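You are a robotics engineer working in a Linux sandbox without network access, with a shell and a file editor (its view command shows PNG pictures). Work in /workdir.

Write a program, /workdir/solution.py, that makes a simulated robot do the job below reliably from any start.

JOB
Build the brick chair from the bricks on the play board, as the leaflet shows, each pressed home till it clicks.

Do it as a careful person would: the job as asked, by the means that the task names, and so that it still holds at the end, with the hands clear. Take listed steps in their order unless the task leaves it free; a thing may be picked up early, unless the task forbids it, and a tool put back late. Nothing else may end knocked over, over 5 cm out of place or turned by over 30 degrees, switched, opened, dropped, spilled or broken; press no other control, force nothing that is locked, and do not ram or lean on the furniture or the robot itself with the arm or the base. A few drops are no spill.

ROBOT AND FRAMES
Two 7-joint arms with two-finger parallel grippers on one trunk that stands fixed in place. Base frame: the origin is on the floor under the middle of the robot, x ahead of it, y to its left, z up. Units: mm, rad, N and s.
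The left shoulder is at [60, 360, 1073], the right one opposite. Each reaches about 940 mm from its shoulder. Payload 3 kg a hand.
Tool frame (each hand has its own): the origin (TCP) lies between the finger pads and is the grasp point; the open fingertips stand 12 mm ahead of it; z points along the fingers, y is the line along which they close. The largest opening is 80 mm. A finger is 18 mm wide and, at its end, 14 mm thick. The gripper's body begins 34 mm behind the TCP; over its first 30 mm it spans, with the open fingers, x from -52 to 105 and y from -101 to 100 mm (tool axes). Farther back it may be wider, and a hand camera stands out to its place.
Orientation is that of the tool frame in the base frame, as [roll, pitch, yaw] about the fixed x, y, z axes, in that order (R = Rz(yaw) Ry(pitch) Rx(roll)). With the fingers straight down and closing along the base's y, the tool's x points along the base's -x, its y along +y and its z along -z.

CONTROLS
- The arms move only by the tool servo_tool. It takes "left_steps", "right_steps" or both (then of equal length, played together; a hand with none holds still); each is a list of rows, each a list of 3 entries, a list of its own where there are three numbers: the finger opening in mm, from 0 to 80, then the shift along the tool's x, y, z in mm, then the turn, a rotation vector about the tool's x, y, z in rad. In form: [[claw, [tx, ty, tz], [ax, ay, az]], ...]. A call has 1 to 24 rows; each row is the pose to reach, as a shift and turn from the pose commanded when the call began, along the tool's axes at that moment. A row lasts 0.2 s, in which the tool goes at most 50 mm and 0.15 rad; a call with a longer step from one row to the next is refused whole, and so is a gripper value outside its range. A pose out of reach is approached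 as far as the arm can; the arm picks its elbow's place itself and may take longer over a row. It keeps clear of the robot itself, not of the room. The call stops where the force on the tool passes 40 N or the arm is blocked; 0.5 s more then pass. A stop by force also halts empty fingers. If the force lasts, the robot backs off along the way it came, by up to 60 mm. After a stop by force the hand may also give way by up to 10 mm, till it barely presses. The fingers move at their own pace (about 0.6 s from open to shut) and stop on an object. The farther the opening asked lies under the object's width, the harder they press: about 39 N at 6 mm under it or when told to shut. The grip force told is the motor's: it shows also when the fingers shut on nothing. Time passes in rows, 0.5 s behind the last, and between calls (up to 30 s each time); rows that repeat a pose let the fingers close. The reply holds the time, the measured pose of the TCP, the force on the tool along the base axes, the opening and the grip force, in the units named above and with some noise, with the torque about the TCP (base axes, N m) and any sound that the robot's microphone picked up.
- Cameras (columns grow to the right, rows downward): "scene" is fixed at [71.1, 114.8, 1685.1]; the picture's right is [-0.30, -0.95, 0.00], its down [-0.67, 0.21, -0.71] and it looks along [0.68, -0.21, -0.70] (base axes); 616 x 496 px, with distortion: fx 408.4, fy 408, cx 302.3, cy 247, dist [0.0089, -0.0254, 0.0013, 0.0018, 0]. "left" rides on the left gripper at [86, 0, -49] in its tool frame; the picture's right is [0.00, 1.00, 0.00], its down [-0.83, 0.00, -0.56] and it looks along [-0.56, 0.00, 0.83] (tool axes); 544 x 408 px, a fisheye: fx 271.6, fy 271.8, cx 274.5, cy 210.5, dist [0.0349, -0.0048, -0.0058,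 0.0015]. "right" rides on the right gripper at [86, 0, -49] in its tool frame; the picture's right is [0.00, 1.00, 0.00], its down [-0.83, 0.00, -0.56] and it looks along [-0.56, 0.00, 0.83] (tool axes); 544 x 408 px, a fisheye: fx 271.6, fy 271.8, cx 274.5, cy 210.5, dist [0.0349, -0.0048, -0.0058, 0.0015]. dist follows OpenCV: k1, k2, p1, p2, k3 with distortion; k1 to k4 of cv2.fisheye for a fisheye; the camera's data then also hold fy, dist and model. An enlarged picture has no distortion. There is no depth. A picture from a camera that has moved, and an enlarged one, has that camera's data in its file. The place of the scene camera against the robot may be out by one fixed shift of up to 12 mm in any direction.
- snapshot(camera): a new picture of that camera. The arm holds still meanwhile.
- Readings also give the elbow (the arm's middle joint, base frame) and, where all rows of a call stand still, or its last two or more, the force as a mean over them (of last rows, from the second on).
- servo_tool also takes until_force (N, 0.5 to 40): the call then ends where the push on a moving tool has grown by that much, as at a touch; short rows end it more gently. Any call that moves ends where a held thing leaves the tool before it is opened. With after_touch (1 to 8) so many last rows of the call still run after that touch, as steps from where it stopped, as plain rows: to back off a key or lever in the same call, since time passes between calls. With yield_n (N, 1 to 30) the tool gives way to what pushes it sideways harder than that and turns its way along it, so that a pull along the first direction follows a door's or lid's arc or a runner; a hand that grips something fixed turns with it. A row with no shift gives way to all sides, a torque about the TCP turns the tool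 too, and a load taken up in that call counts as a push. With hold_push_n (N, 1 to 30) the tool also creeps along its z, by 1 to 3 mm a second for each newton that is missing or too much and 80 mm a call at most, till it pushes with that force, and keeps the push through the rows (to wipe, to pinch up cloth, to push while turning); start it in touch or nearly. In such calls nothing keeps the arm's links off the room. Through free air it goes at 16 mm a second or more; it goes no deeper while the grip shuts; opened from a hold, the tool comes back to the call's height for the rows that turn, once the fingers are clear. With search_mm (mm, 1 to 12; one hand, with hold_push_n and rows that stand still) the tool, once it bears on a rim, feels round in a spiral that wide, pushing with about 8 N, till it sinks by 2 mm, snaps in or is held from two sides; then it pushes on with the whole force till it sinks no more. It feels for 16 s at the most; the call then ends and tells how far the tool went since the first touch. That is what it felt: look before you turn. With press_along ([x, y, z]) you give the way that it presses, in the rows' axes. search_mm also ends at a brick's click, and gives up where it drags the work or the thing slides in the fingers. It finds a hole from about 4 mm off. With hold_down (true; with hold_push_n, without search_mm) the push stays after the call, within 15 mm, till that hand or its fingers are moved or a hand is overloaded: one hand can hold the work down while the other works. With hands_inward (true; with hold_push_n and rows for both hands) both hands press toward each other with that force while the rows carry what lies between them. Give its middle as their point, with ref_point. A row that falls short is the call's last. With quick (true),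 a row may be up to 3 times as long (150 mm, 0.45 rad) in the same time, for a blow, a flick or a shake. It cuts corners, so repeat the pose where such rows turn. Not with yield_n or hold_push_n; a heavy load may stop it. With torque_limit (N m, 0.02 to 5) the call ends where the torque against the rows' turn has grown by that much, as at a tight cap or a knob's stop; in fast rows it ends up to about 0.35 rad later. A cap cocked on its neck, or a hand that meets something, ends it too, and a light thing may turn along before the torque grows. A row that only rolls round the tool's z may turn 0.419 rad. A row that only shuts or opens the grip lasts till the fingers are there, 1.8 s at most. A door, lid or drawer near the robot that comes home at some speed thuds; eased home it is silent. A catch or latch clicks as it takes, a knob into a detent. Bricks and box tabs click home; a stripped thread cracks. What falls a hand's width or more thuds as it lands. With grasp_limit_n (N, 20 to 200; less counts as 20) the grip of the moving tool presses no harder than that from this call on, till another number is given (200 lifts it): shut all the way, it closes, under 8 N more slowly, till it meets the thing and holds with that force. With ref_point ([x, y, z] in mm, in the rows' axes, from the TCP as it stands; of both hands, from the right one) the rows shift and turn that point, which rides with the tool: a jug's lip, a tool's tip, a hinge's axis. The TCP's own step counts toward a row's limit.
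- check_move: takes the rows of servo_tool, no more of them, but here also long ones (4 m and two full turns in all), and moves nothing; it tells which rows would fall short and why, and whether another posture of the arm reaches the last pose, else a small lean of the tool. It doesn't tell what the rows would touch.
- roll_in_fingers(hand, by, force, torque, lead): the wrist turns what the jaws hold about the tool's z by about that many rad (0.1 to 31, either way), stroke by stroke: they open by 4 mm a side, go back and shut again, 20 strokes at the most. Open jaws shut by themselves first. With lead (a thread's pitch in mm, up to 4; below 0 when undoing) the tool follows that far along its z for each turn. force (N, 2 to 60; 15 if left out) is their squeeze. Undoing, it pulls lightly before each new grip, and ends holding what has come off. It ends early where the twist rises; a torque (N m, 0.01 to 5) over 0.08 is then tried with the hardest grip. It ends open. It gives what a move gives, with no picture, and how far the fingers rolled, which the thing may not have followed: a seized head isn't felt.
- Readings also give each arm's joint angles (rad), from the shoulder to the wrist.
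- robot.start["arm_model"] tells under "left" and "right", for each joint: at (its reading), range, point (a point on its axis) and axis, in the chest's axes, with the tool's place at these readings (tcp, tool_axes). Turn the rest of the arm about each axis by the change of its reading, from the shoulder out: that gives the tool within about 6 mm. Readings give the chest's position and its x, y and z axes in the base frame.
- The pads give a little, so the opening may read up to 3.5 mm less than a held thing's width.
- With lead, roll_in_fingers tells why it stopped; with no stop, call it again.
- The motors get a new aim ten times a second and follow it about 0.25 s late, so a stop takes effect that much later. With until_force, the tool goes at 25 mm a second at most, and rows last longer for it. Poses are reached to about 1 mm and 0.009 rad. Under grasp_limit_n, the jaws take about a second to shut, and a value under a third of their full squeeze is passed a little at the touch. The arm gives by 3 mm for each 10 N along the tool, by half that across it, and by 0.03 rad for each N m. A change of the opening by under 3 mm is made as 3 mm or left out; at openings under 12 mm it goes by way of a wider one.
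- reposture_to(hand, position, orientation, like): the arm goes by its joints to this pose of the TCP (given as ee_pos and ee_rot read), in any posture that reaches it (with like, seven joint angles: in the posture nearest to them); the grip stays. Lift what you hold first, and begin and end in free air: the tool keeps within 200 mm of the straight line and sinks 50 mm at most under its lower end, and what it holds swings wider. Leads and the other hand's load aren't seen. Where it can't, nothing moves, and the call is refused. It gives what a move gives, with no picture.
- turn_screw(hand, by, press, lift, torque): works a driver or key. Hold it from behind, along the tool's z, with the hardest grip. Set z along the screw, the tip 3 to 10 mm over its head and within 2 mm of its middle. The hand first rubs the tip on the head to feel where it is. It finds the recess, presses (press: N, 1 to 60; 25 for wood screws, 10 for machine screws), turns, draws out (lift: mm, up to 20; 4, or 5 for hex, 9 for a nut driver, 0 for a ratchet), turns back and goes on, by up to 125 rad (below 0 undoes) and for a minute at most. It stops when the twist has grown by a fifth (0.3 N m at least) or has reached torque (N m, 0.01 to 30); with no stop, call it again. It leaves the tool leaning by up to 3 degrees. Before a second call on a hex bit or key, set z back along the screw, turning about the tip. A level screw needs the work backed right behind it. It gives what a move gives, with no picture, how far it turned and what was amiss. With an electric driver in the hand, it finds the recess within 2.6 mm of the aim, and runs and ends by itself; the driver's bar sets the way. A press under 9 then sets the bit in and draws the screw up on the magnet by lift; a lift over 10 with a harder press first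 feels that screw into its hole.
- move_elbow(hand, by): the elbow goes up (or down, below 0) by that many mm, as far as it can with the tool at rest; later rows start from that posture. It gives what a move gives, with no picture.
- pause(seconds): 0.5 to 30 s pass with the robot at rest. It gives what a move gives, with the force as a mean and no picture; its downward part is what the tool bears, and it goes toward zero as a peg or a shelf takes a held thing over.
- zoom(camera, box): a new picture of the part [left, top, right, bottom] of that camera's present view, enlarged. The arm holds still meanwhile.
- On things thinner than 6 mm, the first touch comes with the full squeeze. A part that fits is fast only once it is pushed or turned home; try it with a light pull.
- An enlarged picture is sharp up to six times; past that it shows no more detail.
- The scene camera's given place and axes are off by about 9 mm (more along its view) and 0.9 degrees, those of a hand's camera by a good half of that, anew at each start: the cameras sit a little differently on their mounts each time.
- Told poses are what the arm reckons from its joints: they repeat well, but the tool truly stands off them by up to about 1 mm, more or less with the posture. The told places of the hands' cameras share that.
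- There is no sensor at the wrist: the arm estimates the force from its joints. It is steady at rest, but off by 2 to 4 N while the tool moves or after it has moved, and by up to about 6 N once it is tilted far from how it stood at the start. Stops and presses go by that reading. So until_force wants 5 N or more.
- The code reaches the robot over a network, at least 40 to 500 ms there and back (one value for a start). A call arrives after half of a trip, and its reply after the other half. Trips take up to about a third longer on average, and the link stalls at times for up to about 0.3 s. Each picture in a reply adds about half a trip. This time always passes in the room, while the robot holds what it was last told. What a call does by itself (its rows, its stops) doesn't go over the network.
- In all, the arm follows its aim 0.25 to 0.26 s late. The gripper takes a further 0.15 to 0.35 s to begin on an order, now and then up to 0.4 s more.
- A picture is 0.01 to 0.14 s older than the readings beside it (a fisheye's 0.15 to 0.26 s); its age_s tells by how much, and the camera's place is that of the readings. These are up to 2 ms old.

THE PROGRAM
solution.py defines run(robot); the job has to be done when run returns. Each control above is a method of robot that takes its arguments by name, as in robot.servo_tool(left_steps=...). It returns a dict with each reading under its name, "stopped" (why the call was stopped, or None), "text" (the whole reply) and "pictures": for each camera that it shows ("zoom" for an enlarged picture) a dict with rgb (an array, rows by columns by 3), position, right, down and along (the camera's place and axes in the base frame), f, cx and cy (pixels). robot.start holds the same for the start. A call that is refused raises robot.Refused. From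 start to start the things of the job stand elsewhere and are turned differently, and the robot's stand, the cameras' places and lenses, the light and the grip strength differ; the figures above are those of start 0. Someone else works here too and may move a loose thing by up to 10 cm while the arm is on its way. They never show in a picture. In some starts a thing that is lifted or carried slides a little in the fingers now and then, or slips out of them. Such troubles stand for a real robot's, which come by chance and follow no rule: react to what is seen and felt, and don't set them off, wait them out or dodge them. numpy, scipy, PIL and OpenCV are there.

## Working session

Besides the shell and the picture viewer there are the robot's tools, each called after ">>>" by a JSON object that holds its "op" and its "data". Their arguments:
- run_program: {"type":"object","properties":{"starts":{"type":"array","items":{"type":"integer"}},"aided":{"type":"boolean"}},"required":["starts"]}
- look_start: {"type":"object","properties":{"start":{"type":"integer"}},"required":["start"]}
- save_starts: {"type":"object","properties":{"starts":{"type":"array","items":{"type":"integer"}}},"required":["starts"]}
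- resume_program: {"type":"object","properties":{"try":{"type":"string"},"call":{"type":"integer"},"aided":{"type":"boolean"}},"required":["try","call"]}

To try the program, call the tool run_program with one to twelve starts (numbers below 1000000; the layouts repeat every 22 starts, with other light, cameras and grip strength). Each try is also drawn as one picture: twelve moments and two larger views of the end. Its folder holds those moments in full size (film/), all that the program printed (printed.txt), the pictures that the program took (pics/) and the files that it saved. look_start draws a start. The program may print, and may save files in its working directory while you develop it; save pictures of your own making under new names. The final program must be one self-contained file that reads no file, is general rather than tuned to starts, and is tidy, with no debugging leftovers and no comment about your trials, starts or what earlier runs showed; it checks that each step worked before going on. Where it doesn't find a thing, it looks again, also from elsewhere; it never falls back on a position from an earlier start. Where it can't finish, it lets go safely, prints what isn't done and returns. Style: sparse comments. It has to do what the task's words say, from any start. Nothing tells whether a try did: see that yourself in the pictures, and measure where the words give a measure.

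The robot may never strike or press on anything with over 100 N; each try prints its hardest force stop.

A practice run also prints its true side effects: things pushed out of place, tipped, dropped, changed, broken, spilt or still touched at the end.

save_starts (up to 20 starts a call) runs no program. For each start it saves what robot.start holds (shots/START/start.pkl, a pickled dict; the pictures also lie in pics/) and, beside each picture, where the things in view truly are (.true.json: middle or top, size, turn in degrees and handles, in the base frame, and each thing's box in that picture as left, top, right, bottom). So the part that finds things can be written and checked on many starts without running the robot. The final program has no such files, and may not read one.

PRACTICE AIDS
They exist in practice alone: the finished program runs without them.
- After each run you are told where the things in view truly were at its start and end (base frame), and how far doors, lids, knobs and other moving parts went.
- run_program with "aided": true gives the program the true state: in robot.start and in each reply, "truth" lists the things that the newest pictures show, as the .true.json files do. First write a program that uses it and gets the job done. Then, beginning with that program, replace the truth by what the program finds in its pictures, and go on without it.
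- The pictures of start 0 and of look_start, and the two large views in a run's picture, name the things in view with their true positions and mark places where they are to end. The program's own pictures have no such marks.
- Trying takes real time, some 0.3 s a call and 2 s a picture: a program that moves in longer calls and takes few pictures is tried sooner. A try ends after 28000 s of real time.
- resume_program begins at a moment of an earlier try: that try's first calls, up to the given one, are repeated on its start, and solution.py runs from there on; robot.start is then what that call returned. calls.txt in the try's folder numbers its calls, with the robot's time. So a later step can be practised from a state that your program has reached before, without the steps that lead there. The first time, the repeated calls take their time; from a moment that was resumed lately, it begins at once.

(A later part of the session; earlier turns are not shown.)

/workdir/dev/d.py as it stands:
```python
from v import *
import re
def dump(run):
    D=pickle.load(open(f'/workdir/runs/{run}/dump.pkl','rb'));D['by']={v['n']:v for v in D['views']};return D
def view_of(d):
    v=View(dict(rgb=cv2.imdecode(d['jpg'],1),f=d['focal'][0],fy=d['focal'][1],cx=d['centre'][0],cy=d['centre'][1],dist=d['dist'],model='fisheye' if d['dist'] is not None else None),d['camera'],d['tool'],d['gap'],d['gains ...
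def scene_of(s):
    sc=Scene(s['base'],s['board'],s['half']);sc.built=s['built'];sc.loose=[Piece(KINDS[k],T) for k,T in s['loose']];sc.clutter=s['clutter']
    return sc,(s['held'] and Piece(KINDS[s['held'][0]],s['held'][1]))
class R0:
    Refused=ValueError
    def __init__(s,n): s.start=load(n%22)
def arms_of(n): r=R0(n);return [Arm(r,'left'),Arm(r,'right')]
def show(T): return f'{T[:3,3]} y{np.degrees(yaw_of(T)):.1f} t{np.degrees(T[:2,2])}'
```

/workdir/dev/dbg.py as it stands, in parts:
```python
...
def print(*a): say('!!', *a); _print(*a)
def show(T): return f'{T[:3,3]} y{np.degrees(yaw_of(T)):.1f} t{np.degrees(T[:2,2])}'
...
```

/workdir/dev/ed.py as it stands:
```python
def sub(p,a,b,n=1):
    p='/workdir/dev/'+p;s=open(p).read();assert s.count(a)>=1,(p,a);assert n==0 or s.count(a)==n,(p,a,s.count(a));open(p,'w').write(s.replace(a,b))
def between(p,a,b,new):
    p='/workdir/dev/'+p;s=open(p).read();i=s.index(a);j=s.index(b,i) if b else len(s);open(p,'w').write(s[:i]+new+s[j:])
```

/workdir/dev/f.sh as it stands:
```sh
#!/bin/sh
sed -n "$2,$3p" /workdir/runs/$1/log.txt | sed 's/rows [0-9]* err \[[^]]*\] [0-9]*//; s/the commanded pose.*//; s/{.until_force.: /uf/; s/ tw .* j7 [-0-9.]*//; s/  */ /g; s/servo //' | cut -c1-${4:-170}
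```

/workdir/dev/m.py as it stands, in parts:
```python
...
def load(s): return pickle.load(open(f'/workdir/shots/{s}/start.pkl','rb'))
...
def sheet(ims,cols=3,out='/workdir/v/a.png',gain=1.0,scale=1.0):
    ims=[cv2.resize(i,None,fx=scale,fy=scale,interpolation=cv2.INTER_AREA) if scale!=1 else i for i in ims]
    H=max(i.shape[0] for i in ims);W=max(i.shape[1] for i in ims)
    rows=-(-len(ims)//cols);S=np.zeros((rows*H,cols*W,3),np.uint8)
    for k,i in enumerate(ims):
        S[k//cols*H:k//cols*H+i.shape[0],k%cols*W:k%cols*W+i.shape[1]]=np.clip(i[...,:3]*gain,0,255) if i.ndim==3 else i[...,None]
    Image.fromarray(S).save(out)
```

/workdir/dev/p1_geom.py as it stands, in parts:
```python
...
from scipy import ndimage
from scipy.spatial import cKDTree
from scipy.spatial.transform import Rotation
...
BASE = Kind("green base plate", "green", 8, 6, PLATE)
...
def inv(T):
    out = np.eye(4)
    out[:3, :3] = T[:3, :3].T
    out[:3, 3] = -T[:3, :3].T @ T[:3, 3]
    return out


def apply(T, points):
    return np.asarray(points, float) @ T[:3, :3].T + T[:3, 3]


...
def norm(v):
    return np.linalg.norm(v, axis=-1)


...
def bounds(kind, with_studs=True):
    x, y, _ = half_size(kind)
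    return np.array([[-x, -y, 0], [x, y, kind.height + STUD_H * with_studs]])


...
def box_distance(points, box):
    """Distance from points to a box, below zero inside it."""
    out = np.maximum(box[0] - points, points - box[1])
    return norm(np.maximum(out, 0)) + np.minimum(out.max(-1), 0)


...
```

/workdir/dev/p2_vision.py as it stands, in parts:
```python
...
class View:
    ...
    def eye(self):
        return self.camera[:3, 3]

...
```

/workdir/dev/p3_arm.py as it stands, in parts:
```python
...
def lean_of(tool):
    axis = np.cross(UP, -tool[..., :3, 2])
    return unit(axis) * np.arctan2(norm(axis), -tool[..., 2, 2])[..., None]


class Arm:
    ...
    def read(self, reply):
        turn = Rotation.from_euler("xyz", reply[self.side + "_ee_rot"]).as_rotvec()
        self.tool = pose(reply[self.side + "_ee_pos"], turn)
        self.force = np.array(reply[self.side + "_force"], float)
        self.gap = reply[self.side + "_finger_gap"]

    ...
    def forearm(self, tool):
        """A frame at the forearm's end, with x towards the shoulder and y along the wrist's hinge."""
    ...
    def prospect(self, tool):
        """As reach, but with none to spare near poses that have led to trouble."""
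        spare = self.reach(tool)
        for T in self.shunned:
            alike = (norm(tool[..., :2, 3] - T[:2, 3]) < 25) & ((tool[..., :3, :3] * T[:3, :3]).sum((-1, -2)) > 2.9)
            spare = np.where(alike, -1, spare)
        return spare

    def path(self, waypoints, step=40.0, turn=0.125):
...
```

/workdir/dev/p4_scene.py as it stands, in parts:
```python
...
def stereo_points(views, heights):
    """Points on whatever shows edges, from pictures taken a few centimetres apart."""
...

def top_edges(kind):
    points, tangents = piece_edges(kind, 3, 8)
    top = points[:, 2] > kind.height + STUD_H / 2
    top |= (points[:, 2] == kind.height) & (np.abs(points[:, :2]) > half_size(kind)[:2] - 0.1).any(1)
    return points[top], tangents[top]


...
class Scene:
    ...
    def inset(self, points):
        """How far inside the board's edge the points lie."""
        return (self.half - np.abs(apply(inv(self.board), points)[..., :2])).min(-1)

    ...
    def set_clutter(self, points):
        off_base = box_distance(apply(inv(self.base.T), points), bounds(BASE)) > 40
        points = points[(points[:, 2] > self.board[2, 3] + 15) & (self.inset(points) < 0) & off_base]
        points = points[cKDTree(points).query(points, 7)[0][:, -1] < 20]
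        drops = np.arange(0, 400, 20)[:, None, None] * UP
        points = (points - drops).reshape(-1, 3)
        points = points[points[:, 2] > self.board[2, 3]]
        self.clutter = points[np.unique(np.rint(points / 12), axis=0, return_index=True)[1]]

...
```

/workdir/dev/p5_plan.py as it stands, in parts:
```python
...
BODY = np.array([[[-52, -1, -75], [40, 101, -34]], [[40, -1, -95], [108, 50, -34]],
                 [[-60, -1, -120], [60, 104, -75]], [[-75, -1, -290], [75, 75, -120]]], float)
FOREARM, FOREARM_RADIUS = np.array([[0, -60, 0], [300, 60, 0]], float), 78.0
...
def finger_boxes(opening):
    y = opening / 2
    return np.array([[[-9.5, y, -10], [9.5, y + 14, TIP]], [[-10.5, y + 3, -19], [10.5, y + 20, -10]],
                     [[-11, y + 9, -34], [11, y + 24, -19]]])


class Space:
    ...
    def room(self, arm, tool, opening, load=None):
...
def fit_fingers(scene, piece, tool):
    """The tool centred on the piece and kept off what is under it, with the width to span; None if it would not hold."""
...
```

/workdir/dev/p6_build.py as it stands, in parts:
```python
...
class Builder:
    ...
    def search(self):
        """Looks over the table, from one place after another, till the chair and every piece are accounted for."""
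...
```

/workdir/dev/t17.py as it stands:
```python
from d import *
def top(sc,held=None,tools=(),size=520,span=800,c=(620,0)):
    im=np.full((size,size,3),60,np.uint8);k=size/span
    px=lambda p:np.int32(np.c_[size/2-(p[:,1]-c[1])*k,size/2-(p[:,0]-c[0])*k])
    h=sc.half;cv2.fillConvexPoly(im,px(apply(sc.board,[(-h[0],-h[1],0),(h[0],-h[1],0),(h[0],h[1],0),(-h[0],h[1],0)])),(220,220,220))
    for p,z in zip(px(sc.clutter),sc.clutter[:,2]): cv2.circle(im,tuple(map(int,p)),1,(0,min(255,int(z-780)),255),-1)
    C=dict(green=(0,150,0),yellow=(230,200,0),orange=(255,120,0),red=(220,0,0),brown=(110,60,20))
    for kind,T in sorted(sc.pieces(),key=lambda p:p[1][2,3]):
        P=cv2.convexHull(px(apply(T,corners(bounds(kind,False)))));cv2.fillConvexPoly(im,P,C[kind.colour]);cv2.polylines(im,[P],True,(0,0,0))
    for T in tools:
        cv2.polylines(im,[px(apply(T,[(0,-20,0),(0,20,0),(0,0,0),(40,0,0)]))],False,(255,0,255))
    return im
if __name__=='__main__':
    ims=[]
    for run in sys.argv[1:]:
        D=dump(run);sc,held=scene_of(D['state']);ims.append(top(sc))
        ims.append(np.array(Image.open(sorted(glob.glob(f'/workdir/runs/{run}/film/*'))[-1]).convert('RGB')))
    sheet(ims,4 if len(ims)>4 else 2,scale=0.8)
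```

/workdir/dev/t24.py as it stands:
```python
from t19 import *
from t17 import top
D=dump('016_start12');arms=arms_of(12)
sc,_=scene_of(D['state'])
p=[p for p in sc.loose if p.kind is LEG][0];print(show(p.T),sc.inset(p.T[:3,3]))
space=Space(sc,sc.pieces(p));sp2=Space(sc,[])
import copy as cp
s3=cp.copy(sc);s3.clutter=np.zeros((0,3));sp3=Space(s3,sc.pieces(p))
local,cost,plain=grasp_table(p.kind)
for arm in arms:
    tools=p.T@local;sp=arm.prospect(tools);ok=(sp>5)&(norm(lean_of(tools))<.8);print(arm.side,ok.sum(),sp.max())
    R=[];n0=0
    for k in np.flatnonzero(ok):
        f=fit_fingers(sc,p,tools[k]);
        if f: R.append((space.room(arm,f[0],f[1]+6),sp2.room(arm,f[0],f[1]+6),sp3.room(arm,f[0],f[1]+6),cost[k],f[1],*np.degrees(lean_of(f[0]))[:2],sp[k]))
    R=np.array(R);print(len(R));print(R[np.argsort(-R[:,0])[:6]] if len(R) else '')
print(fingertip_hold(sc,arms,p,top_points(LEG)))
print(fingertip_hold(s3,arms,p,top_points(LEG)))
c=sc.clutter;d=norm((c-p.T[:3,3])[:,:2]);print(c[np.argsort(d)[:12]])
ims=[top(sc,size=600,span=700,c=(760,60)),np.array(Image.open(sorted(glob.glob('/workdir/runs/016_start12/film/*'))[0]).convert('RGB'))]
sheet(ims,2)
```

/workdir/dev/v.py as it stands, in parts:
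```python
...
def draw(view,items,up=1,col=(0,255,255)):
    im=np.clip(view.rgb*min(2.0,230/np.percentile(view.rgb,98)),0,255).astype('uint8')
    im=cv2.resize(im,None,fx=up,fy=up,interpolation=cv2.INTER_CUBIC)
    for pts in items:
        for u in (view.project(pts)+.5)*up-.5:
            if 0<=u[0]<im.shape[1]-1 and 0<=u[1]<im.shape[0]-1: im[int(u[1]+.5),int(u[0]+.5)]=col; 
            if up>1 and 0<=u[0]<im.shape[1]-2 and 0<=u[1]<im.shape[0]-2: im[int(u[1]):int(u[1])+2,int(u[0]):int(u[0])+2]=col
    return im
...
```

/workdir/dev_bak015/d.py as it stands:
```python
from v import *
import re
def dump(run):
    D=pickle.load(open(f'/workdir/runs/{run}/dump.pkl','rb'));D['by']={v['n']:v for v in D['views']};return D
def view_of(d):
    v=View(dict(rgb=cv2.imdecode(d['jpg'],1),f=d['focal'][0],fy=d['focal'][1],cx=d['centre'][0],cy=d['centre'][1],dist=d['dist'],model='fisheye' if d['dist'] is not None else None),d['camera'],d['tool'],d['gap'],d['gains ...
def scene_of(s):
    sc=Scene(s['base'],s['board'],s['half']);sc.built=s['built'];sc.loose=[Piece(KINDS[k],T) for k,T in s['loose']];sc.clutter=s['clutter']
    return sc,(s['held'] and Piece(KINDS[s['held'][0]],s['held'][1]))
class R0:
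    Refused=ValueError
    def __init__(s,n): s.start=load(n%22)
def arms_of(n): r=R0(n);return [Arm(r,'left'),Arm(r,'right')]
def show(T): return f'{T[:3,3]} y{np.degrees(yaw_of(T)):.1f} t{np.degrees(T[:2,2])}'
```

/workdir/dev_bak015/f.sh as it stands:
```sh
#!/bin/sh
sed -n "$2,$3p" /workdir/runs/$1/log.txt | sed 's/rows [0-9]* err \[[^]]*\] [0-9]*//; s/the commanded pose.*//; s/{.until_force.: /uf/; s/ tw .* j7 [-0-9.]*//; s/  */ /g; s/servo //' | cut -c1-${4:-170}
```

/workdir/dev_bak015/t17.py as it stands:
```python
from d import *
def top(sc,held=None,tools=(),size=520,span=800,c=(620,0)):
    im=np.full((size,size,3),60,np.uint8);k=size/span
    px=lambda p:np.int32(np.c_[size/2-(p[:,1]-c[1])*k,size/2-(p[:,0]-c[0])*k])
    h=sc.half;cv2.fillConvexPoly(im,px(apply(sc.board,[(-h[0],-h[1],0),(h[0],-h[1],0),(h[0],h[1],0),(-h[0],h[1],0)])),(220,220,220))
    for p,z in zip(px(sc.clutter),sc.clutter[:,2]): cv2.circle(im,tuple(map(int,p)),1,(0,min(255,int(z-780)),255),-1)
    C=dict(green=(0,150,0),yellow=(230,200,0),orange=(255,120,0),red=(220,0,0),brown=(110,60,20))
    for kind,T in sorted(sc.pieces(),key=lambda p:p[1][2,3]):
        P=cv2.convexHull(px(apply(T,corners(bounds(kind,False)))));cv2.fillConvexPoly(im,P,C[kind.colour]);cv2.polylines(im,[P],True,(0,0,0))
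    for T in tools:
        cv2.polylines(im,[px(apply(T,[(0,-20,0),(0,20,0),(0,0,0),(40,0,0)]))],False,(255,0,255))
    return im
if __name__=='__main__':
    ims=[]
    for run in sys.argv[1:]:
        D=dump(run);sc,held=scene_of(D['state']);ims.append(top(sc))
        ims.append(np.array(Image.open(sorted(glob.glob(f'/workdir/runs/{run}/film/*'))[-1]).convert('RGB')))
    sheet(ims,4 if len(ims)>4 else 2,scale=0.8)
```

View /workdir/v/a.png

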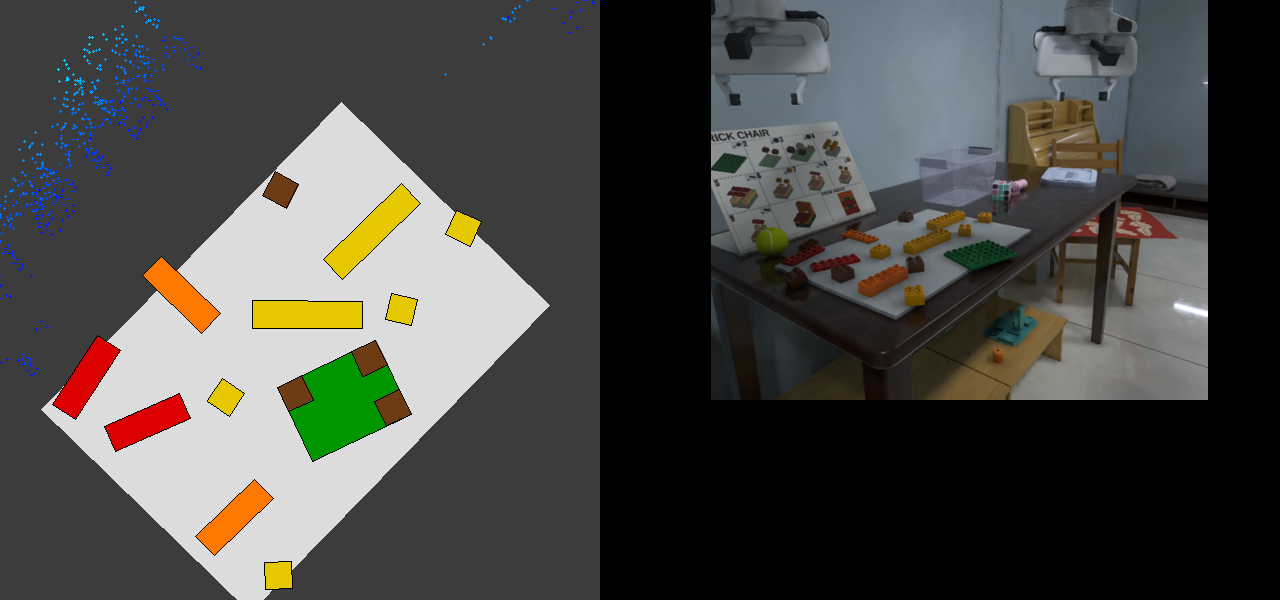

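```bash
cd /workdir/dev; cat >> t24.py <<'E'
arm=arms[0];tools=p.T@local;sp=arm.prospect(tools);ok=(sp>5)&(norm(lean_of(tools))<.8)
best=max([fit_fingers(sc,p,tools[k]) for k in np.flatnonzero(ok) if fit_fingers(sc,p,tools[k])],key=lambda f:sp3.room(arm,f[0],f[1]+6))
tool=best[0];F=arm.forearm(tool);print('tool',show(tool),'forearm',F[:3,3],F[:3,0])
dd=box_distance(apply(inv(F),c),FOREARM)-FOREARM_RADIUS;k=np.argsort(dd)[:14];print(np.c_[c[k],dd[k]])
near=apply(inv(tool),c);m=np.c_[near[:,0],np.abs(near[:,1]),near[:,2]];boxes=np.concatenate([finger_boxes(40),BODY]).transpose(1,0,2)
d2=box_distance(m[:,None],boxes);print(d2.min(0),c[d2.argmin(0)])
f=[v for v in D['views'] if v['dist'] is not None and v['side']=='left'][:6]
bad=c[dd<0]
sheet([draw(view_of(v),[bad],2) for v in f[2::3]]+[top(sc,size=600,span=1000,c=(700,200))],3,scale=0.6)
E
OMP_NUM_THREADS=1 python3 t24.py | tail -24
```

```text
 [ 967.36  238.45  819.84]
 [ 994.86  224.65  823.62]]
tool [885.33  84.3  808.03] y-6.9 t[ 23.2  -12.24] forearm [725.12 147.45 952.73] [-0.94  0.3   0.17]
[[ 389.11  235.57 1010.45  -26.21]
 [ 386.53  233.03 1010.45  -24.51]
 [ 389.11  235.57  990.45  -24.38]
 [ 386.53  233.03  990.45  -22.61]
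 [ 389.11  235.57  970.45  -15.86]
 [ 386.53  233.03  970.45  -14.24]
 [ 389.11  235.57  950.45   -2.91]
 [ 386.53  233.03  950.45   -1.47]
 [ 389.11  235.57  930.45   12.6 ]
 [ 386.53  233.03  930.45   13.86]
 [ 389.11  235.57  910.45   29.57]
 [ 386.53  233.03  910.45   30.69]
 [ 389.11  235.57  890.45   47.4 ]
 [ 386.53  233.03  890.45   48.42]]
[127.32 124.01 122.52  67.72  92.12  84.61 127.23] [[ 982.01  214.87  804.33]
 [ 982.01  214.87  804.33]
 [ 982.01  214.87  804.33]
 [ 962.4   238.69  819.77]
 [1034.19  186.44  834.01]
 [ 961.32  253.36  834.09]
 [ 977.53  276.12  887.87]]
```

View /workdir/v/a.png

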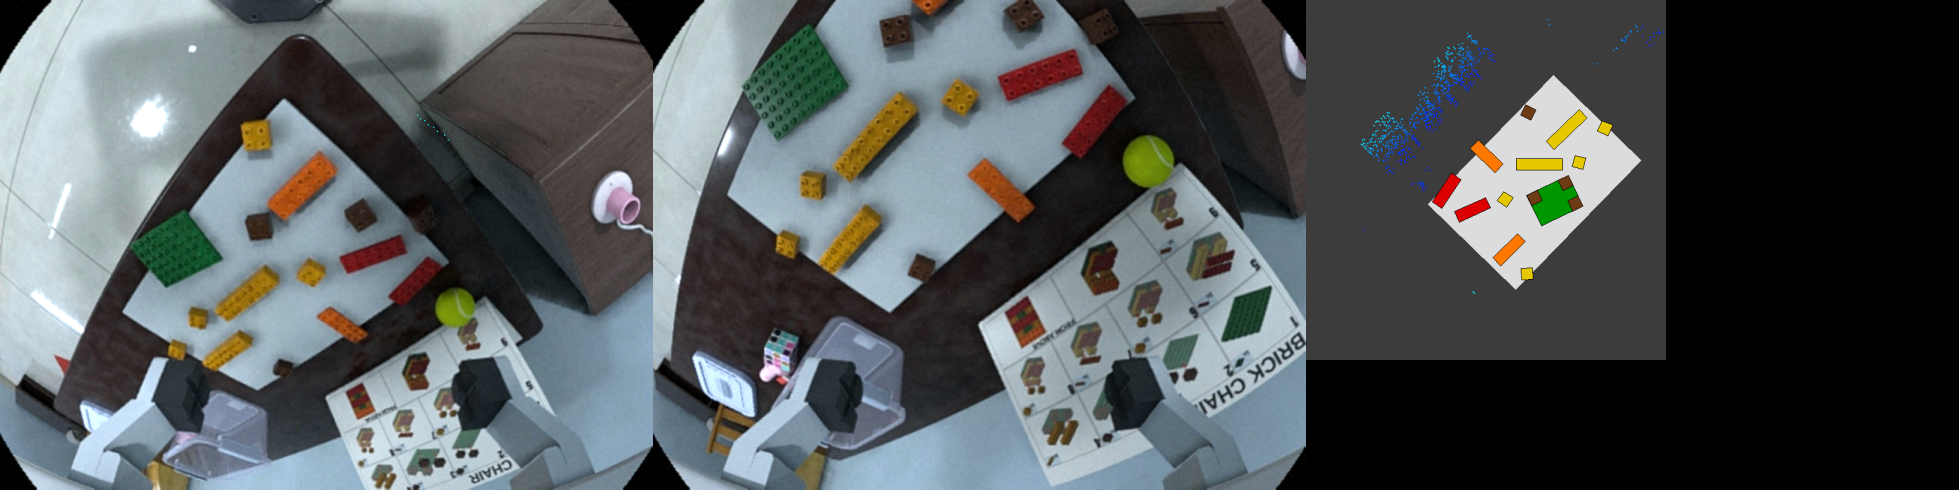

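```bash
cd /workdir/dev; cat > t25.py <<'E'
from d import *
from scipy.sparse.csgraph import connected_components
out={}
for f in sorted(glob.glob('/workdir/runs/01[56]_*/dump.pkl')):
    run=f.split('/')[3];D=dump(run);st=[v for v in D['views'] if v['state']][0]['state']
    fs=[v for v in D['views'] if v['dist'] is not None and v['state'] is None]
    sc,_=scene_of(st);P=[]
    for i in range(0,len(fs),3):
        views=[view_of(v) for v in fs[i:i+3]][::-1]
        for v,d in zip(views,fs[i:i+3][::-1]): pass
        h=views[0].eye[2];p=stereo_points(views,h-1/np.linspace(1/(h-sc.base.T[2,3]+40),1/100,70));P.append(np.c_[p,np.full(len(p),i//3)])
    out[run]=(np.vstack(P),st)
pickle.dump(out,open('/tmp/st.pkl','wb'))
E
OMP_NUM_THREADS=1 python3 t25.py; cat > t26.py <<'E'
from d import *
from scipy.sparse.csgraph import connected_components
out=pickle.load(open('/tmp/st.pkl','rb'))
for run,(P,st) in out.items():
    sc,_=scene_of(st);points=P[:,:3]
    off=box_distance(apply(inv(sc.base.T),points),bounds(BASE))>40
    P=P[(points[:,2]>sc.board[2,3]+15)&(sc.inset(points)<0)&off];points=P[:,:3]
    P=P[cKDTree(points).query(points,7)[0][:,-1]<20];points=P[:,:3]
    t=cKDTree(points);n,l=connected_components(t.sparse_distance_matrix(t,35))
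    s=[]
    for k in range(n):
        q=P[l==k];c=q[:,:3].mean(0)
        if c[0]<1000 and q[:,2].max()>850 and len(q)<300: s.append(f"{len(q)}@{c[0]:.0f},{c[1]:.0f},{q[:,2].max():.0f} sd{np.linalg.svd(q[:,:3]-c)[1][1]/len(q)**.5 if len(q)>1 else 0:.0f} st{len(set(q[:,3]))}")
    print(run,len(P),np.sort(np.bincount(l))[::-1][:3],' | '.join(s))
E
OMP_NUM_THREADS=1 python3 t26.py
```

```text
015_start1 1297 [895 100  94] 32@692,-277,938 sd10 st3 | 75@830,-255,938 sd15 st3 | 94@779,-522,938 sd15 st2
015_start13 1618 [1426   94   25] 
015_start16 1469 [1275   80   23] 
015_start18 624 [549  20  16] 7@398,-160,1069 sd0 st1
015_start44 1578 [1435   50   28] 22@976,-78,943 sd7 st2
015_start46 1815 [1682   28   26] 11@385,222,1083 sd1 st1
015_start48 1853 [1645   57   52] 2@459,576,858 sd0 st1 | 32@981,-74,937 sd9 st2 | 26@1000,-173,929 sd6 st2
015_start53 1516 [1388   39   36] 8@383,221,1083 sd1 st1 | 39@984,-153,938 sd9 st3
015_start54 1715 [1402  105   50] 5@387,225,1089 sd0 st1 | 105@649,311,852 sd22 st4 | 38@997,-132,930 sd9 st3 | 29@985,-237,930 sd5 st2
015_start55 1544 [1400   51   24] 1@390,222,1074 sd0 st1 | 24@991,-138,941 sd9 st3
015_start6 984 [815  65  37] 
015_start7 1574 [1251  170   85] 
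016_start12 1221 [1116   34   23] 
016_start14 1615 [1373   79   38] 
016_start15 792 [667  40  33] 
016_start16 1462 [1309   65   18] 
016_start17 1573 [1498   18   11] 10@984,-150,916 sd6 st2 | 11@976,-82,932 sd6 st1
016_start19 1187 [995 105  41] 105@593,535,850 sd26 st2
016_start20 1209 [1010  132   29] 
016_start3 1809 [1391  116   98] 98@555,477,857 sd20 st2 | 8@603,219,956 sd2 st1
016_start48 1834 [1636   57   56] 57@985,-114,944 sd15 st2
016_start5 1407 [1239  106   22] 1@682,715,853 sd0 st1 | 1@537,444,853 sd0 st1
016_start7 1587 [1434   91   20] 
016_start8 1372 [1260   40   26] 
```

```bash
cd /workdir/dev; cat > /tmp/e.py <<'E'
import sys;sys.path.insert(0,'/workdir/dev')
from ed import *
sub('p4_scene.py','''        points = points[cKDTree(points).query(points, 7)[0][:, -1] < 20]
''','''        points = without_ghosts(points)
''')
sub('p4_scene.py','''def top_edges(kind):''','''def without_ghosts(points):
    """Drops stray points, and lone straight rows of them, which come from mistaking one edge for another."""
    points = points[cKDTree(points).query(points, 7)[0][:, -1] < 20]
    tree = cKDTree(points)
    n, labels = connected_components(tree.sparse_distance_matrix(tree, 35))
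    solid = [k for k in range(n) if np.sum(labels == k) > 6 and np.linalg.eigvalsh(np.cov(points[labels == k].T))[1] > 12]
    return points[np.isin(labels, solid)]


def top_edges(kind):''')
sub('p1_geom.py','from scipy.spatial import cKDTree','from scipy.sparse.csgraph import connected_components\nfrom scipy.spatial import cKDTree')
E
python3 /tmp/e.py; cat > /tmp/t.py <<'E'
from d import *
print(without_ghosts(np.zeros((0,3))).shape,without_ghosts(np.random.rand(3,3)).shape,without_ghosts(np.random.rand(30,3)*20).shape)
E
cp /tmp/t.py tt.py; python3 tt.py; for r in 7 15; do echo == $r; grep -E '^(>|!!|PRESS)' ../runs/016_start$r/log.txt | grep -v -E '^> (mount|finish_part|press_home)' | sed 's/  */ /g; s/\[built /[/; s/, cpu//; s/ lean.*//' | cut -c1-120; done
```

```text
(0, 3) (0, 3) (30, 3)
== 7
> survey [None 0]
> search [1 11]
> pick [1 30] G(brown 2x2 brick [ 718.78 -242.17 788.58] y58.3 t[0.17 0.07] right cost 6 open 46 direct True
PRESS 1 -0.2 14
> pick [2 34] G(brown 2x2 brick [574.04 -14.51 789.33] y44.5 t[ 0.46 -0.27] right cost 2 open 46 direct True
PRESS 2 3.9 39
> lift_off [2 35]
PRESS 2 -0.2 7
> pick [3 40] G(brown 2x2 brick [561.3 191.28 789.63] y46.6 t[ 0.17 -0.67] right cost 6 open 46 direct True
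PRESS 3 -0.1 15
> clear_away [4 42] yellow 2x8 brick [715.27 34.55 788.97] y76.1 t[ 0.11 -0.72]
> pick [4 42] G(yellow 2x8 brick [715.27 34.55 788.97] y76.1 t[ 0.11 -0.72] right cost 1 open 46 direct False
> lay_down [4 43]
> clear_away [4 48] brown 2x2 brick [765.87 164.16 788.25] y49.5 t[12.97 14.62]
> pick [4 49] G(brown 2x2 brick [765.87 164.16 788.25] y49.5 t[12.97 14.62] left cost 29 open 46 direct False
> lay_down [4 51]
> pick [4 54] G(brown 2x2 brick [648.4 223.53 790.6 ] y-30.4 t[ 0.25 -0.07] left cost 10 open 46 direct True
PRESS 4 3.9 38
> lift_off [4 56]
PRESS 4 3.9 39
> lift_off [4 58]
PRESS 4 0.5 7
> clear_away [5 60] orange 2x6 plate [497.99 -66.35 789.52] y136.5 t[-17.99 -20.46]
> pick [5 61] G(orange 2x6 plate [497.99 -66.35 789.52] y136.5 t[-17.99 -20.46] right cost 53 open 46 direct False
!! Trying again: the orange 2x6 plate lies less handy than it seemed
> clear_away [5 63] orange 2x6 plate [496.14 -65.05 787.26] y137.0 t[-17.41 -19.14]
> slide [5 66] orange 2x6 plate [496.14 -65.05 787.26] y137.0 t[-17.41 -19.14] 
> search [5 70]
> clear_away [5 72] yellow 2x8 brick [841.82 -97.82 786.56] y135.7 t[-0.06 -0.11]
> pick [5 73] G(yellow 2x8 brick [841.82 -97.82 786.56] y135.7 t[-0.06 -0.11] right cost 34 open 47 direct False
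> lay_down [5 74]
> clear_away [5 76] red 2x6 plate [868.41 1.72 787.91] y85.0 t[ 0.09 -0.55]
> slide [5 76] red 2x6 plate [868.41 1.72 787.91] y85.0 t[ 0.09 -0.55] 
> pick [5 88] G(yellow 2x8 brick [700.8 56.03 788.52] y89.6 t[-0.11 0.09] right cost 11 open 46 direct True
PRESS 5 -0.1 17
> pick [6 92] G(yellow 2x8 brick [780.63 -77.99 788.49] y120.0 t[-0.28 -0.04] right cost 13 open 46 direct True
PRESS 6 0.0 16
> pick [7 95] G(red 2x6 plate [671.06 166.17 789.52] y18.9 t[-0.06 -0.89] left cost 21 open 46 direct True
PRESS 7 -0.1 12
> pick [8 99] G(red 2x6 plate [795.47 27.55 788.17] y74.6 t[-0.56 0.02] left cost 63 open 46 direct True
!! Trying again: the red 2x6 plate lies less handy than it seemed
> clear_away [8 100] red 2x6 plate [798.57 29.05 788.6 ] y74.5 t[-0.13 0.23]
> pick [8 101] G(red 2x6 plate [798.57 29.05 788.6 ] y74.5 t[-0.13 0.23] left cost 60 open 54 direct False
> lay_down [8 102]
> pick [8 104] G(red 2x6 plate [751.86 48.64 789.93] y-88.8 t[ 0.29 -0.26] left cost 12 open 46 direct True
PRESS 8 -0.3 9
> clear_away [9 107] yellow 2x2 brick [ 654.58 -188.94 787.46] y18.5 t[ 0.14 -0.06]
> pick [9 108] G(yellow 2x2 brick [ 654.58 -188.94 787.46] y18.5 t[ 0.14 -0.06] right cost 13 open 46 direct False
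> lay_down [9 108]
> pick [9 110] G(yellow 2x2 brick [ 814.08 -197. 785.82] y62.5 t[-0.18 -0.11] right cost 10 open 46 direct True
PRESS 9 -0.1 12
> pick [10 113] G(yellow 2x2 brick [411.08 25.2 788.98] y29.3 t[0.59 0.1 ] right cost 10 open 46 direct True
PRESS 10 -0.1 11
> pick [11 117] G(orange 2x6 plate [506.27 -58.53 789.55] y137.3 t[ 0.4 -0.25] left cost 13 open 46 direct True
PRESS 11 -0.3 9
> pick [12 121] G(yellow 2x2 brick [ 679.11 -190.4 788.94] y119.8 t[-0.09 -0.04] right cost 37 open 46 direct True
PRESS 12 -0.0 9
> pick [13 124] G(yellow 2x2 brick [ 717.31 -134.87 788.59] y49.6 t[ 0.08 -0.61] right cost 27 open 46 direct True
!! Trying again: the yellow 2x2 brick lies less handy than it seemed
> clear_away [13 124] yellow 2x2 brick [ 715.48 -133.72 789.21] y49.8 t[-0.02 -0. ]
> pick [13 126] G(yellow 2x2 brick [ 715.48 -133.72 789.21] y49.8 t[-0.02 -0. ] right cost 36 open 46 direct False
> lay_down [13 127]
> pick [13 129] G(yellow 2x2 brick [ 734.14 -218.74 789.3 ] y119.9 t[-0.17 0.16] right cost 3 open 46 direct True
PRESS 13 -0.5 21
> pick [14 132] G(orange 2x6 brick [543.39 70.55 788.98] y167.7 t[ 0.13 -0.31] left cost 15 open 46 direct True
PRESS 14 -0.3 28
!! The chair is built.
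== 15
> survey [None 0]
> search [1 11]
> pick [1 23] G(brown 2x2 brick [817.06 215.58 788.2 ] y73.8 t[-0.06 -0.74] left cost 6 open 46 direct True
PRESS 1 0.3 11
> pick [2 27] G(brown 2x2 brick [636.94 352.73 788.1 ] y41.1 t[ 0.03 -0.68] left cost 9 open 46 direct True
PRESS 2 4.1 39
> lift_off [2 28]
PRESS 2 4.3 39
> lift_off [2 30]
PRESS 2 4.0 39
> lift_off [2 31]
PRESS 2 -0.0 9
> pick [3 36] G(brown 2x2 brick [525.62 282.48 786.29] y45.1 t[-14.25 14.32] left cost 12 open 46 direct True
PRESS 3 -0.0 14
> pick [4 39] G(brown 2x2 brick [815.96 -41.72 786.43] y25.2 t[0.33 0.19] right cost 26 open 46 direct True
PRESS 4 -0.1 7
> clear_away [5 42] yellow 2x8 brick [865.41 21.81 786.4 ] y133.1 t[ 0.02 -0.08]
> pick [5 42] G(yellow 2x8 brick [865.41 21.81 786.4 ] y133.1 t[ 0.02 -0.08] left cost 56 open 48 direct False
> lay_down [5 43]
> clear_away [5 44] yellow 2x2 brick [885.91 86.28 785.99] y61.6 t[-0.01 -0.02]
> pick [5 45] G(yellow 2x8 brick [803.63 172.55 788.9 ] y-60.5 t[ 0.11 -0.26] left cost 0 open 46 direct False
> lay_down [5 45]
> clear_away [5 47] yellow 2x2 brick [885.91 86.28 785.99] y61.6 t[-0.01 -0.02]
> pick [5 47] G(yellow 2x2 brick [885.91 86.28 785.99] y61.6 t[-0.01 -0.02] left cost 47 open 46 direct False
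> lay_down [5 47]
> clear_away [5 49] red 2x6 plate [774.29 312.7 786.48] y136.1 t[14.6 13.92]
> slide [5 50] red 2x6 plate [774.29 312.7 786.48] y136.1 t[14.6 13.92] 
> pick [5 55] G(yellow 2x8 brick [713.91 169.85 788.88] y133.4 t[ 0.24 -0.45] left cost 3 open 46 direct True
PRESS 5 0.0 9
> clear_away [6 58] orange 2x6 plate [687.85 -48.48 787.84] y43.8 t[0.5 0.21]
> pick [6 58] G(orange 2x6 plate [687.85 -48.48 787.84] y43.8 t[0.5 0.21] right cost 1 open 46 direct False
> lay_down [6 59]
> pick [6 60] G(yellow 2x8 brick [760.01 236.54 788.63] y-29.8 t[ 0.09 -0.33] left cost 20 open 46 direct True
PRESS 6 0.3 8
> pick [7 63] G(red 2x6 plate [754.4 317.11 788.5 ] y135.1 t[-0.2 -0.56] left cost 6 open 46 direct True
PRESS 7 0.2 8
> pick [8 66] G(red 2x6 plate [466.01 146.34 789.28] y107.0 t[ 0.38 -0.08] left cost 4 open 46 direct True
PRESS 8 -0.4 20
> pick [9 69] G(yellow 2x2 brick [628.64 253.18 787.67] y65.5 t[ 0.14 -0.07] left cost 13 open 46 direct True
PRESS 9 0.0 5
> pick [10 73] G(yellow 2x2 brick [667.88 311.32 787.96] y-179.9 t[-0.36 -0.43] left cost 13 open 46 direct True
PRESS 10 0.1 7
> clear_away [11 79] orange 2x6 plate [768.03 -28.94 788.98] y-0.1 t[ 0.23 -0.18]
> pick [11 79] G(orange 2x6 plate [768.03 -28.94 788.98] y-0.1 t[ 0.23 -0.18] right cost 26 open 46 direct False
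> lay_down [11 80]
> pick [11 82] G(orange 2x6 plate [597.87 245.4 788.86] y60.1 t[0.06 0.08] left cost 15 open 46 direct True
PRESS 11 0.4 45
> pick [12 86] G(yellow 2x2 brick [ 699.94 -120.59 784.28] y11.4 t[-10.85 -11.08] left cost 14 open 48 direct True
PRESS 12 0.4 4
> pick [13 89] G(yellow 2x2 brick [758.6 -93.55 786.79] y36.3 t[0.04 0.12] right cost 11 open 46 direct True
PRESS 13 -0.2 5
> pick [14 92] G(orange 2x6 brick [533.74 187.02 788.58] y133.6 t[ 0.16 -0.19] left cost 11 open 46 direct True
PRESS 14 0.7 6
!! The chair is built.
```

```bash
cd /workdir/dev; python3 - <<'E'
import re
for run,b in (('016_start15',2),('016_start7',4),('016_start7',2)):
    L=open(f'/workdir/runs/{run}/log.txt').read().split('\n');on=False;print('==',run,b);prev=9;T=[]
    for l in L:
        if l.startswith(f'> mount [built {b},'): on=True
        if l.startswith(f'> finish_part [built {b},'): on=False
        if not on: continue
        if 'REL' in l:
            R=[float(x) for x in re.search(r'REL \[([^\]]*)\]',l)[1].split()];rot=re.search(r'rot \[([^\]]*)\]',l)[1]
            if R[2]<5<prev or 'search_mm' in l: T.append(f'({R[0]:.1f},{R[1]:.1f}){R[2]:.1f}'+(' SP' if 'search_mm' in l else ''))
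            prev=R[2]
        elif l.startswith('PRESS'): print('   ',' '.join(T),'rot',rot);T=[]
        elif not l.startswith('    #'): print(re.sub(' +',' ',l)[:150])
E
```

```text
== 016_start15 2
> mount [built 2, cpu 27]
 fit #121 measure_held brown 2x2 brick+0 w4 s=0.76 [689.65 42.19 821.82] y-91.9 t[-0.04 -0.66] d[0. 0.02 0.03]
 fit #123 locate green base plate+1 w10 s=0.66 [642.33 74.92 789.08] y178.2 t[ 0.16 -0.45] d[-0.1 0.02 0.37]
 AIM [-0.59 0.13 -0.01] 0
> press_home [built 2, cpu 28] [689.55 41.48 812.81] y87.9 t[-0.16 0.5 ]
    (-0.1,-0.9)4.2 (-0.1,-0.6)4.4 (0.6,-0.5)4.2 (-0.3,-0.1)4.2 (0.2,-0.9)4.3 (-0.5,-0.4)4.4 (0.7,-0.1)4.4 (-1.5,-0.3)4.3 (1.3,-1.0)4.1 (1.5,-0.7)4.3 (-1.3,0.9)4.1 SP rot -1.  0. -2.
> lift_off [built 2, cpu 28]
 fit #166 measure_held brown 2x2 brick+0 w4 s=0.77 [687.13 41.24 806.24] y-92.3 t[ 0.13 -0.23] d[ 0.09 -0.11 0.11]
 fit #168 locate green base plate+1 w10 s=0.67 [640.42 71.9 789.37] y178.2 t[ 0.12 -0.45] d[-0.98 -1.75 0.29]
 fit #172 measure_held brown 2x2 brick+0 w4 s=0.79 [687.98 38.94 811.32] y-91.8 t[-0.04 -0.73] d[ 0.02 -0.08 -0.06]
 fit #174 locate green base plate+1 w10 s=0.67 [640.45 71.76 789.16] y178.2 t[ 0.17 -0.47] d[ 0.03 -0.14 -0.22]
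 AIM [-0.6 0.13 -0.02] 0
> press_home [built 2, cpu 30] [687.63 38.35 812.82] y88.0 t[-0.47 0.84]
    (-0.2,-0.1)4.4 (-0.5,-0.5)4.3 (0.4,-0.3)4.2 (-0.5,0.5)4.2 (0.3,-1.2)4.4 (-0.6,-1.4)4.2 (-0.0,-0.2)4.2 (-1.2,-0.2)4.3 (1.1,-0.7)4.2 (1.2,-0.1)4.2 (-1.1,0.5)4.3 SP rot -5.  4. 13.
> lift_off [built 2, cpu 30]
 fit #217 measure_held brown 2x2 brick+0 w4 s=0.78 [685.31 38.97 805.62] y-91.6 t[ 0.05 -0.54] d[0.02 0.03 0.11]
 fit #219 locate green base plate+1 w10 s=0.67 [642.89 67.67 789.07] y176.4 t[ 0.13 -0.44] d[ 2.99 -3. -0.09]
 fit #223 measure_held brown 2x2 brick+0 w4 s=0.77 [689.99 33.54 811.37] y-93.5 t[ 0.5 -0.58] d[ 0.02 -0.05 -0.01]
 fit #225 locate green base plate+1 w10 s=0.66 [643.06 67.98 789.31] y176.4 t[ 0.15 -0.47] d[0.17 0.31 0.25]
 AIM [-0.6 0.13 -0.02] 0
> press_home [built 2, cpu 31] [689.17 33.08 812.88] y86.2 t[-0.49 1.07]
    (-0.7,-0.2)4.1 (-0.9,-0.7)3.9 (0.6,0.1)4.1 (-0.3,1.0)4.1 (0.4,-0.8)4.3 (-0.8,-1.1)4.3 (0.2,0.5)4.3 (-1.2,-0.4)4.1 (1.4,0.6)4.4 (1.2,0.1)4.2 (-1.1,2.2)4.0 SP rot -3. -6. 18.
> lift_off [built 2, cpu 31]
 fit #268 measure_held brown 2x2 brick+0 w4 s=0.77 [685.81 33.72 806.14] y-93.7 t[ 0.45 -0.73] d[ 0.01 -0.02 -0.02]
 fit #270 locate green base plate+1 w10 s=0.66 [639.75 65.11 789.27] y177.2 t[ 0.17 -0.44] d[-1.08 -1.89 -0.05]
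 fit #274 measure_held brown 2x2 brick+0 w4 s=0.77 [687.16 32.12 811.25] y-92.7 t[ 0.5 -0.23] d[ 0. -0.02 0. ]
 fit #276 locate green base plate+1 w10 s=0.66 [639.69 65.3 789.31] y177.2 t[ 0.14 -0.43] d[-0.06 0.19 0.04]
 AIM [-0.58 0.14 -0.02] -0
> press_home [built 2, cpu 33] [686.32 31.14 812.93] y87.1 t[-0.58 1.04]
    (-0.0,-0.5)4.1 (-1.0,0.3)3.1 rot -4. -6. -2.
== 016_start7 4
> mount [built 4, cpu 55]
 fit #315 measure_held brown 2x2 brick+0 w4 s=0.75 [645.98 -29.36 822.25] y-44.4 t[0.28 0.1 ] d[-0.08 0.02 0.02]
 fit #317 locate green base plate+3 w10 s=0.64 [634.6 -87.81 789.77] y45.5 t[ 0.49 -0.22] d[-1.72 -2.78 0.69]
 AIM [-0.54 0.12 0.07] 0
> press_home [built 4, cpu 56] [644.97 -30.37 814.72] y135.4 t[ 6.12 -6.06]
    (-0.3,0.1)4.0 (-1.9,0.8)4.0 (-0.1,0.2)4.0 (-0.6,0.9)4.0 (0.3,-1.3)4.1 (-0.2,-0.6)4.0 (-0.3,0.4)4.0 (-1.6,-0.7)4.0 (1.0,0.1)4.1 (1.2,0.0)4.0 (3.6,-0.5)3.9 SP rot  -6.   1. -11.
> lift_off [built 4, cpu 56]
 fit #359 measure_held brown 2x2 brick+0 w4 s=0.78 [643.64 -26.6 807.6 ] y-44.4 t[ 0.2 -0.45] d[ 0.02 -0.01 0.21]
 fit #361 locate green base plate+3 w10 s=0.59 [634.79 -86.53 789.86] y45.7 t[ 0.46 -0.21] d[ 2.41 -1.56 0.09]
 fit #365 measure_held brown 2x2 brick+0 w4 s=0.77 [645. -30.74 812.91] y-44.3 t[ 0.83 -0.13] d[ 0.06 -0.04 -0.03]
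 fit #367 locate green base plate+3 w10 s=0.59 [634.74 -86.63 789.67] y45.7 t[ 0.47 -0.16] d[-0.05 -0.1 -0.19]
 AIM [-0.49 0.22 0.07] 1
> press_home [built 4, cpu 57] [644.96 -29.02 814.39] y135.6 t[ 5.82 -5.91]
    (-0.2,0.1)4.4 (-0.7,0.2)4.2 (0.5,0.1)4.3 (0.0,1.4)4.1 (-0.1,-0.7)3.9 (-1.4,-1.4)4.1 (-0.7,0.0)4.2 (-2.2,-0.2)4.1 (-0.2,-0.6)4.0 (-0.3,-0.3)4.1 (1.2,-2.5)3.9 SP rot 4. 0. 6.
> lift_off [built 4, cpu 58]
 fit #410 measure_held brown 2x2 brick+0 w4 s=0.77 [647.05 -26.19 807.94] y-44.1 t[0.41 0.08] d[0.02 0.02 0.22]
 fit #412 locate green base plate+3 w10 s=0.58 [638.69 -84.44 789.61] y47.5 t[ 0.49 -0.2 ] d[ 3.06 -0.39 -0.07]
 fit #416 measure_held brown 2x2 brick+0 w4 s=0.77 [647.72 -27.53 812.1 ] y-42.6 t[ 0.99 -0.26] d[-0.04 0.06 0.02]
 fit #418 locate green base plate+3 w10 s=0.60 [638.88 -84.38 789.42] y47.5 t[ 0.5 -0.17] d[ 0.19 0.05 -0.18]
 AIM [-0.44 0.2 0.06] 0
> press_home [built 4, cpu 59] [647.31 -26.53 813.93] y137.5 t[ 5.72 -5.74]
    (0.3,0.3)3.6 rot  1. -1.  0.
== 016_start7 2
> mount [built 2, cpu 34]
 fit #152 measure_held brown 2x2 brick+0 w4 s=0.75 [579.42 -95.03 823.56] y47.1 t[0.41 0.34] d[-0.09 -0.09 0.05]
 fit #154 locate green base plate+1 w10 s=0.68 [635.04 -81.46 788.74] y47.2 t[0.18 0.13] d[ 0.63 0.31 -0.27]
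 AIM [-0.43 0.12 0. ] 0
> press_home [built 2, cpu 35] [579.04 -94.75 813.67] y-133.0 t[-0.01 0.25]
    (-0.7,-0.4)4.2 (-1.1,-0.1)3.9 (0.6,-0.3)4.1 (-0.8,1.5)3.9 (-0.3,-0.7)4.0 (-1.0,-0.8)3.9 (-0.3,1.3)3.9 (-1.4,0.4)3.9 (1.0,-0.6)3.9 (1.1,-0.3)3.8 (3.1,1.2)3.9 SP rot  3. -2. -3.
> lift_off [built 2, cpu 35]
 fit #197 measure_held brown 2x2 brick+0 w4 s=0.74 [576.17 -97.26 807.65] y47.2 t[0.25 0.52] d[-0.08 -0.15 0.25]
 fit #199 locate green base plate+1 w10 s=0.60 [635.33 -83.81 788.49] y46.1 t[0.35 0.14] d[ 1.57 0.72 -0.25]
 fit #203 measure_held brown 2x2 brick+0 w4 s=0.77 [580.11 -95.96 811. ] y45.9 t[ 0.32 -0.1 ] d[ 0.05 0.05 -0.02]
 fit #205 locate green base plate+1 w10 s=0.58 [635.08 -83.97 788.92] y46.0 t[0.3 0.16] d[-0.25 -0.16 0.43]
 AIM [-0.36 0.11 0.01] 0
> press_home [built 2, cpu 36] [578.88 -96.15 813.74] y-134.1 t[-0.14 0.36]
    (0.6,-0.4)2.9 rot -1. -2.  2.
```

```bash
cd /workdir/dev; for r in 016_start14 016_start16; do for n in $(grep -n -E "no longer between|did not get round" ../runs/$r/log.txt | cut -d: -f1); do echo == $r; ./f.sh $r $((n-6)) $n 190; grep -n -m1 "^> pick" <(tail -n +$n ../runs/$r/log.txt) | cut -c1-130; done; done; n=$(grep -n "no free way" ../runs/016_start19/log.txt | cut -d: -f1); ./f.sh 016_start19 $((n-8)) $((n+2)) 260
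```

```text
== 016_start14
 #245 l t356.6 [783.5 249.9 849.7] F[-1.3 0.8 -1.1] g49.9 
 fit #247 locate yellow 2x2 brick+0 w10 s=0.86 [785.92 252.31 781.22] y74.1 t[-0.08 0.09] d[ 1.1 1.13 -0.36]
 #249 l t361.8 [782.9 252.1 830.9] F[-1.9 -0.5 -0.5] g49.9 
 #250 l t364.3 [783.3 252.6 804.3] F[-2.3 -0.5 0.8] g49.7 uf9} stopped in row 8 (left hand): the force on the tool changed by as much as was asked; 
 #251 l t365.3 [783.4 252.6 804.4] F[-2.5 -0.5 0.6] g49.9 
 #252 l t367.3 [783.1 252.6 854.3] F[-0.4 -0.2 -0.7] g49.9 
!! Trying again: the fingers did not get round the yellow 2x2 brick
7:> pick [built 5, cpu 48] G(yellow 2x2 brick [785.92 252.31 781.22] y74.1 t[-0.08  0.09] left cost 73 open 53 direct False lean [
== 016_start14
 #425 l t621.1 [706.4 128.7 807.9] F[-1.3 0.2 -0.1] g46.0 uf9} 
 #426 l t623.0 [706.4 128.7 808. ] F[-1.3 0.2 -0.1] g31.0 
 #427 l t624.6 [706.9 129.5 848.1] F[-2.1 -0.1 -1.3] g31.0 
 fit #429 measure_held yellow 2x2 brick+0 w4 s=0.80 [705.73 128.36 829.67] y-90.6 t[ 0.45 -0.29] d[-0.05 -1.32 0.12]
> mount [built 9, cpu 66]
 #431 l t628.7 [701.8 102.2 879.9] F[-1.9 -0.1 -0.4] g0.0 stopped in row 4 (left hand): the held thing left the tool; 
!! Trying again: the yellow 2x2 brick is no longer between the fingers
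8:> pick [built 9, cpu 69] G(yellow 2x2 brick [707.04 130.4  788.2 ] y-0.5 t[ 0.03 -0.46] left cost 10 open 46 direct True lean [0
== 016_start14
 #618 l t910.6 [730.7 108.9 808. ] F[-1.2 0.2 0.3] g46.0 uf9} 
 #619 l t912.0 [730.7 109. 808.1] F[-1.1 0.3 0.2] g31.0 
 #620 l t913.7 [731. 108.9 847.5] F[-1.4 -1. -1. ] g31.0 
 fit #622 measure_held yellow 2x2 brick+0 w4 s=0.83 [729.45 108.82 829.43] y-119.5 t[-0.34 -0.36] d[-0.65 -1.1 0.27]
> mount [built 13, cpu 89]
 #624 l t917.6 [727.3 104. 906.6] F[-1.9 0.2 -1.1] g0.0 stopped in row 4 (left hand): the held thing left the tool; 
!! Trying again: the yellow 2x2 brick is no longer between the fingers
8:> pick [built 13, cpu 91] G(yellow 2x2 brick [732.32 110.37 788.05] y60.8 t[-0.12 -0.46] left cost 5 open 46 direct True lean [ 
== 016_start16
 #464 r t648.3 [ 833.7 -109.7 808.8] F[ 0. -0.4 1.3] g45.8 uf9} 
 #465 r t649.7 [ 833.6 -109.7 808.9] F[ 0. -0.4 1.3] g30.8 
 #466 r t651.2 [ 834.3 -109.6 848.6] F[ 1.3 -0.5 0.6] g30.8 
 fit #468 measure_held yellow 2x2 brick+0 w4 s=0.82 [ 835.07 -108.73 830.16] y27.5 t[0.07 0.1 ] d[0.64 0.61 0.28]
> mount [built 10, cpu 58]
 #470 r t654.7 [ 832.1 -109.1 904.1] F[-1.3 -0.8 2.2] g0.0 stopped in row 4 (right hand): the held thing left the tool; 
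!! Trying again: the yellow 2x2 brick is no longer between the fingers
8:> pick [built 10, cpu 61] G(yellow 2x2 brick [ 835.27 -108.21  788.97] y27.5 t[-0.07 -0.09] right cost 12 open 46 direct True le
 #575 l check tNone [741. 157.7 847.2] F[ 2. -2. -1.] g31.0 left hand would fall short: row 5, 6, 7, 8, 9, 10, 11, 12, 13, 14, 15, 16, 17, 18, 19 (row 5: joint 1 at its end (1 is at the shoulder); short by 7.0 mm and 0.0 rad; another posture of the arm reaches
 #576 l check tNone [741. 157.7 847.2] F[ 2. -2. -1.] g31.0 left hand would fall short: row 18, 19, 20, 21, 22, 23 (row 18: joint 1 at its end (1 is at the shoulder); short by 7.0 mm and 0.052 rad; another posture of the arm reaches the last pose)
 #577 l check tNone [741. 157.7 847.2] F[ 2. -2. -1.] g31.0 left hand would fall short: row 13, 14, 15, 16 (row 13: joint 1 at its end (1 is at the shoulder); short by 32.0 mm and 0.297 rad; another posture of the arm reaches the last pose)
 #578 l check tNone [741. 157.7 847.2] F[ 2. -2. -1.] g31.0 left hand would fall short: row 2, 13, 14, 15, 16, 17 (row 2: joint 1 at its end (1 is at the shoulder); short by 17.0 mm and 0.0 rad; another posture of the arm reaches the last pose)
 #579 l check tNone [741. 157.7 847.2] F[ 2. -2. -1.] g31.0 left hand would fall short: row 2, 14, 15, 16, 17, 18 (row 2: joint 1 at its end (1 is at the shoulder); short by 28.0 mm and 0.0 rad; another posture of the arm reaches the last pose)
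 #580 l check tNone [741. 157.7 847.2] F[ 2. -2. -1.] g31.0 left hand would fall short: row 2, 3, 15, 16, 17, 18, 19, 20 (row 2: joint 1 at its end (1 is at the shoulder); short by 6.0 mm and 0.0 rad; another posture of the arm reaches the last pose)
 #581 l check tNone [741. 157.7 847.2] F[ 2. -2. -1.] g31.0 left hand would fall short: row 3, 4, 5, 16, 17, 18, 19, 20, 21, 22 (row 3: joint 1 at its end (1 is at the shoulder); short by 28.0 mm and 0.0 rad; another posture of the arm reaches the last pose)
 #582 l check tNone [741. 157.7 847.2] F[ 2. -2. -1.] g31.0 left hand would fall short: row 5, 6, 17, 18, 19, 20, 21, 22, 23, 24 (row 5: joint 1 at its end (1 is at the shoulder); short by 7.0 mm and 0.0 rad; another posture of the arm reaches the last pose)
!! Trying again: the left hand finds no free way
> mount [built 13, cpu 72]
> lay_down [built 13, cpu 72]
```

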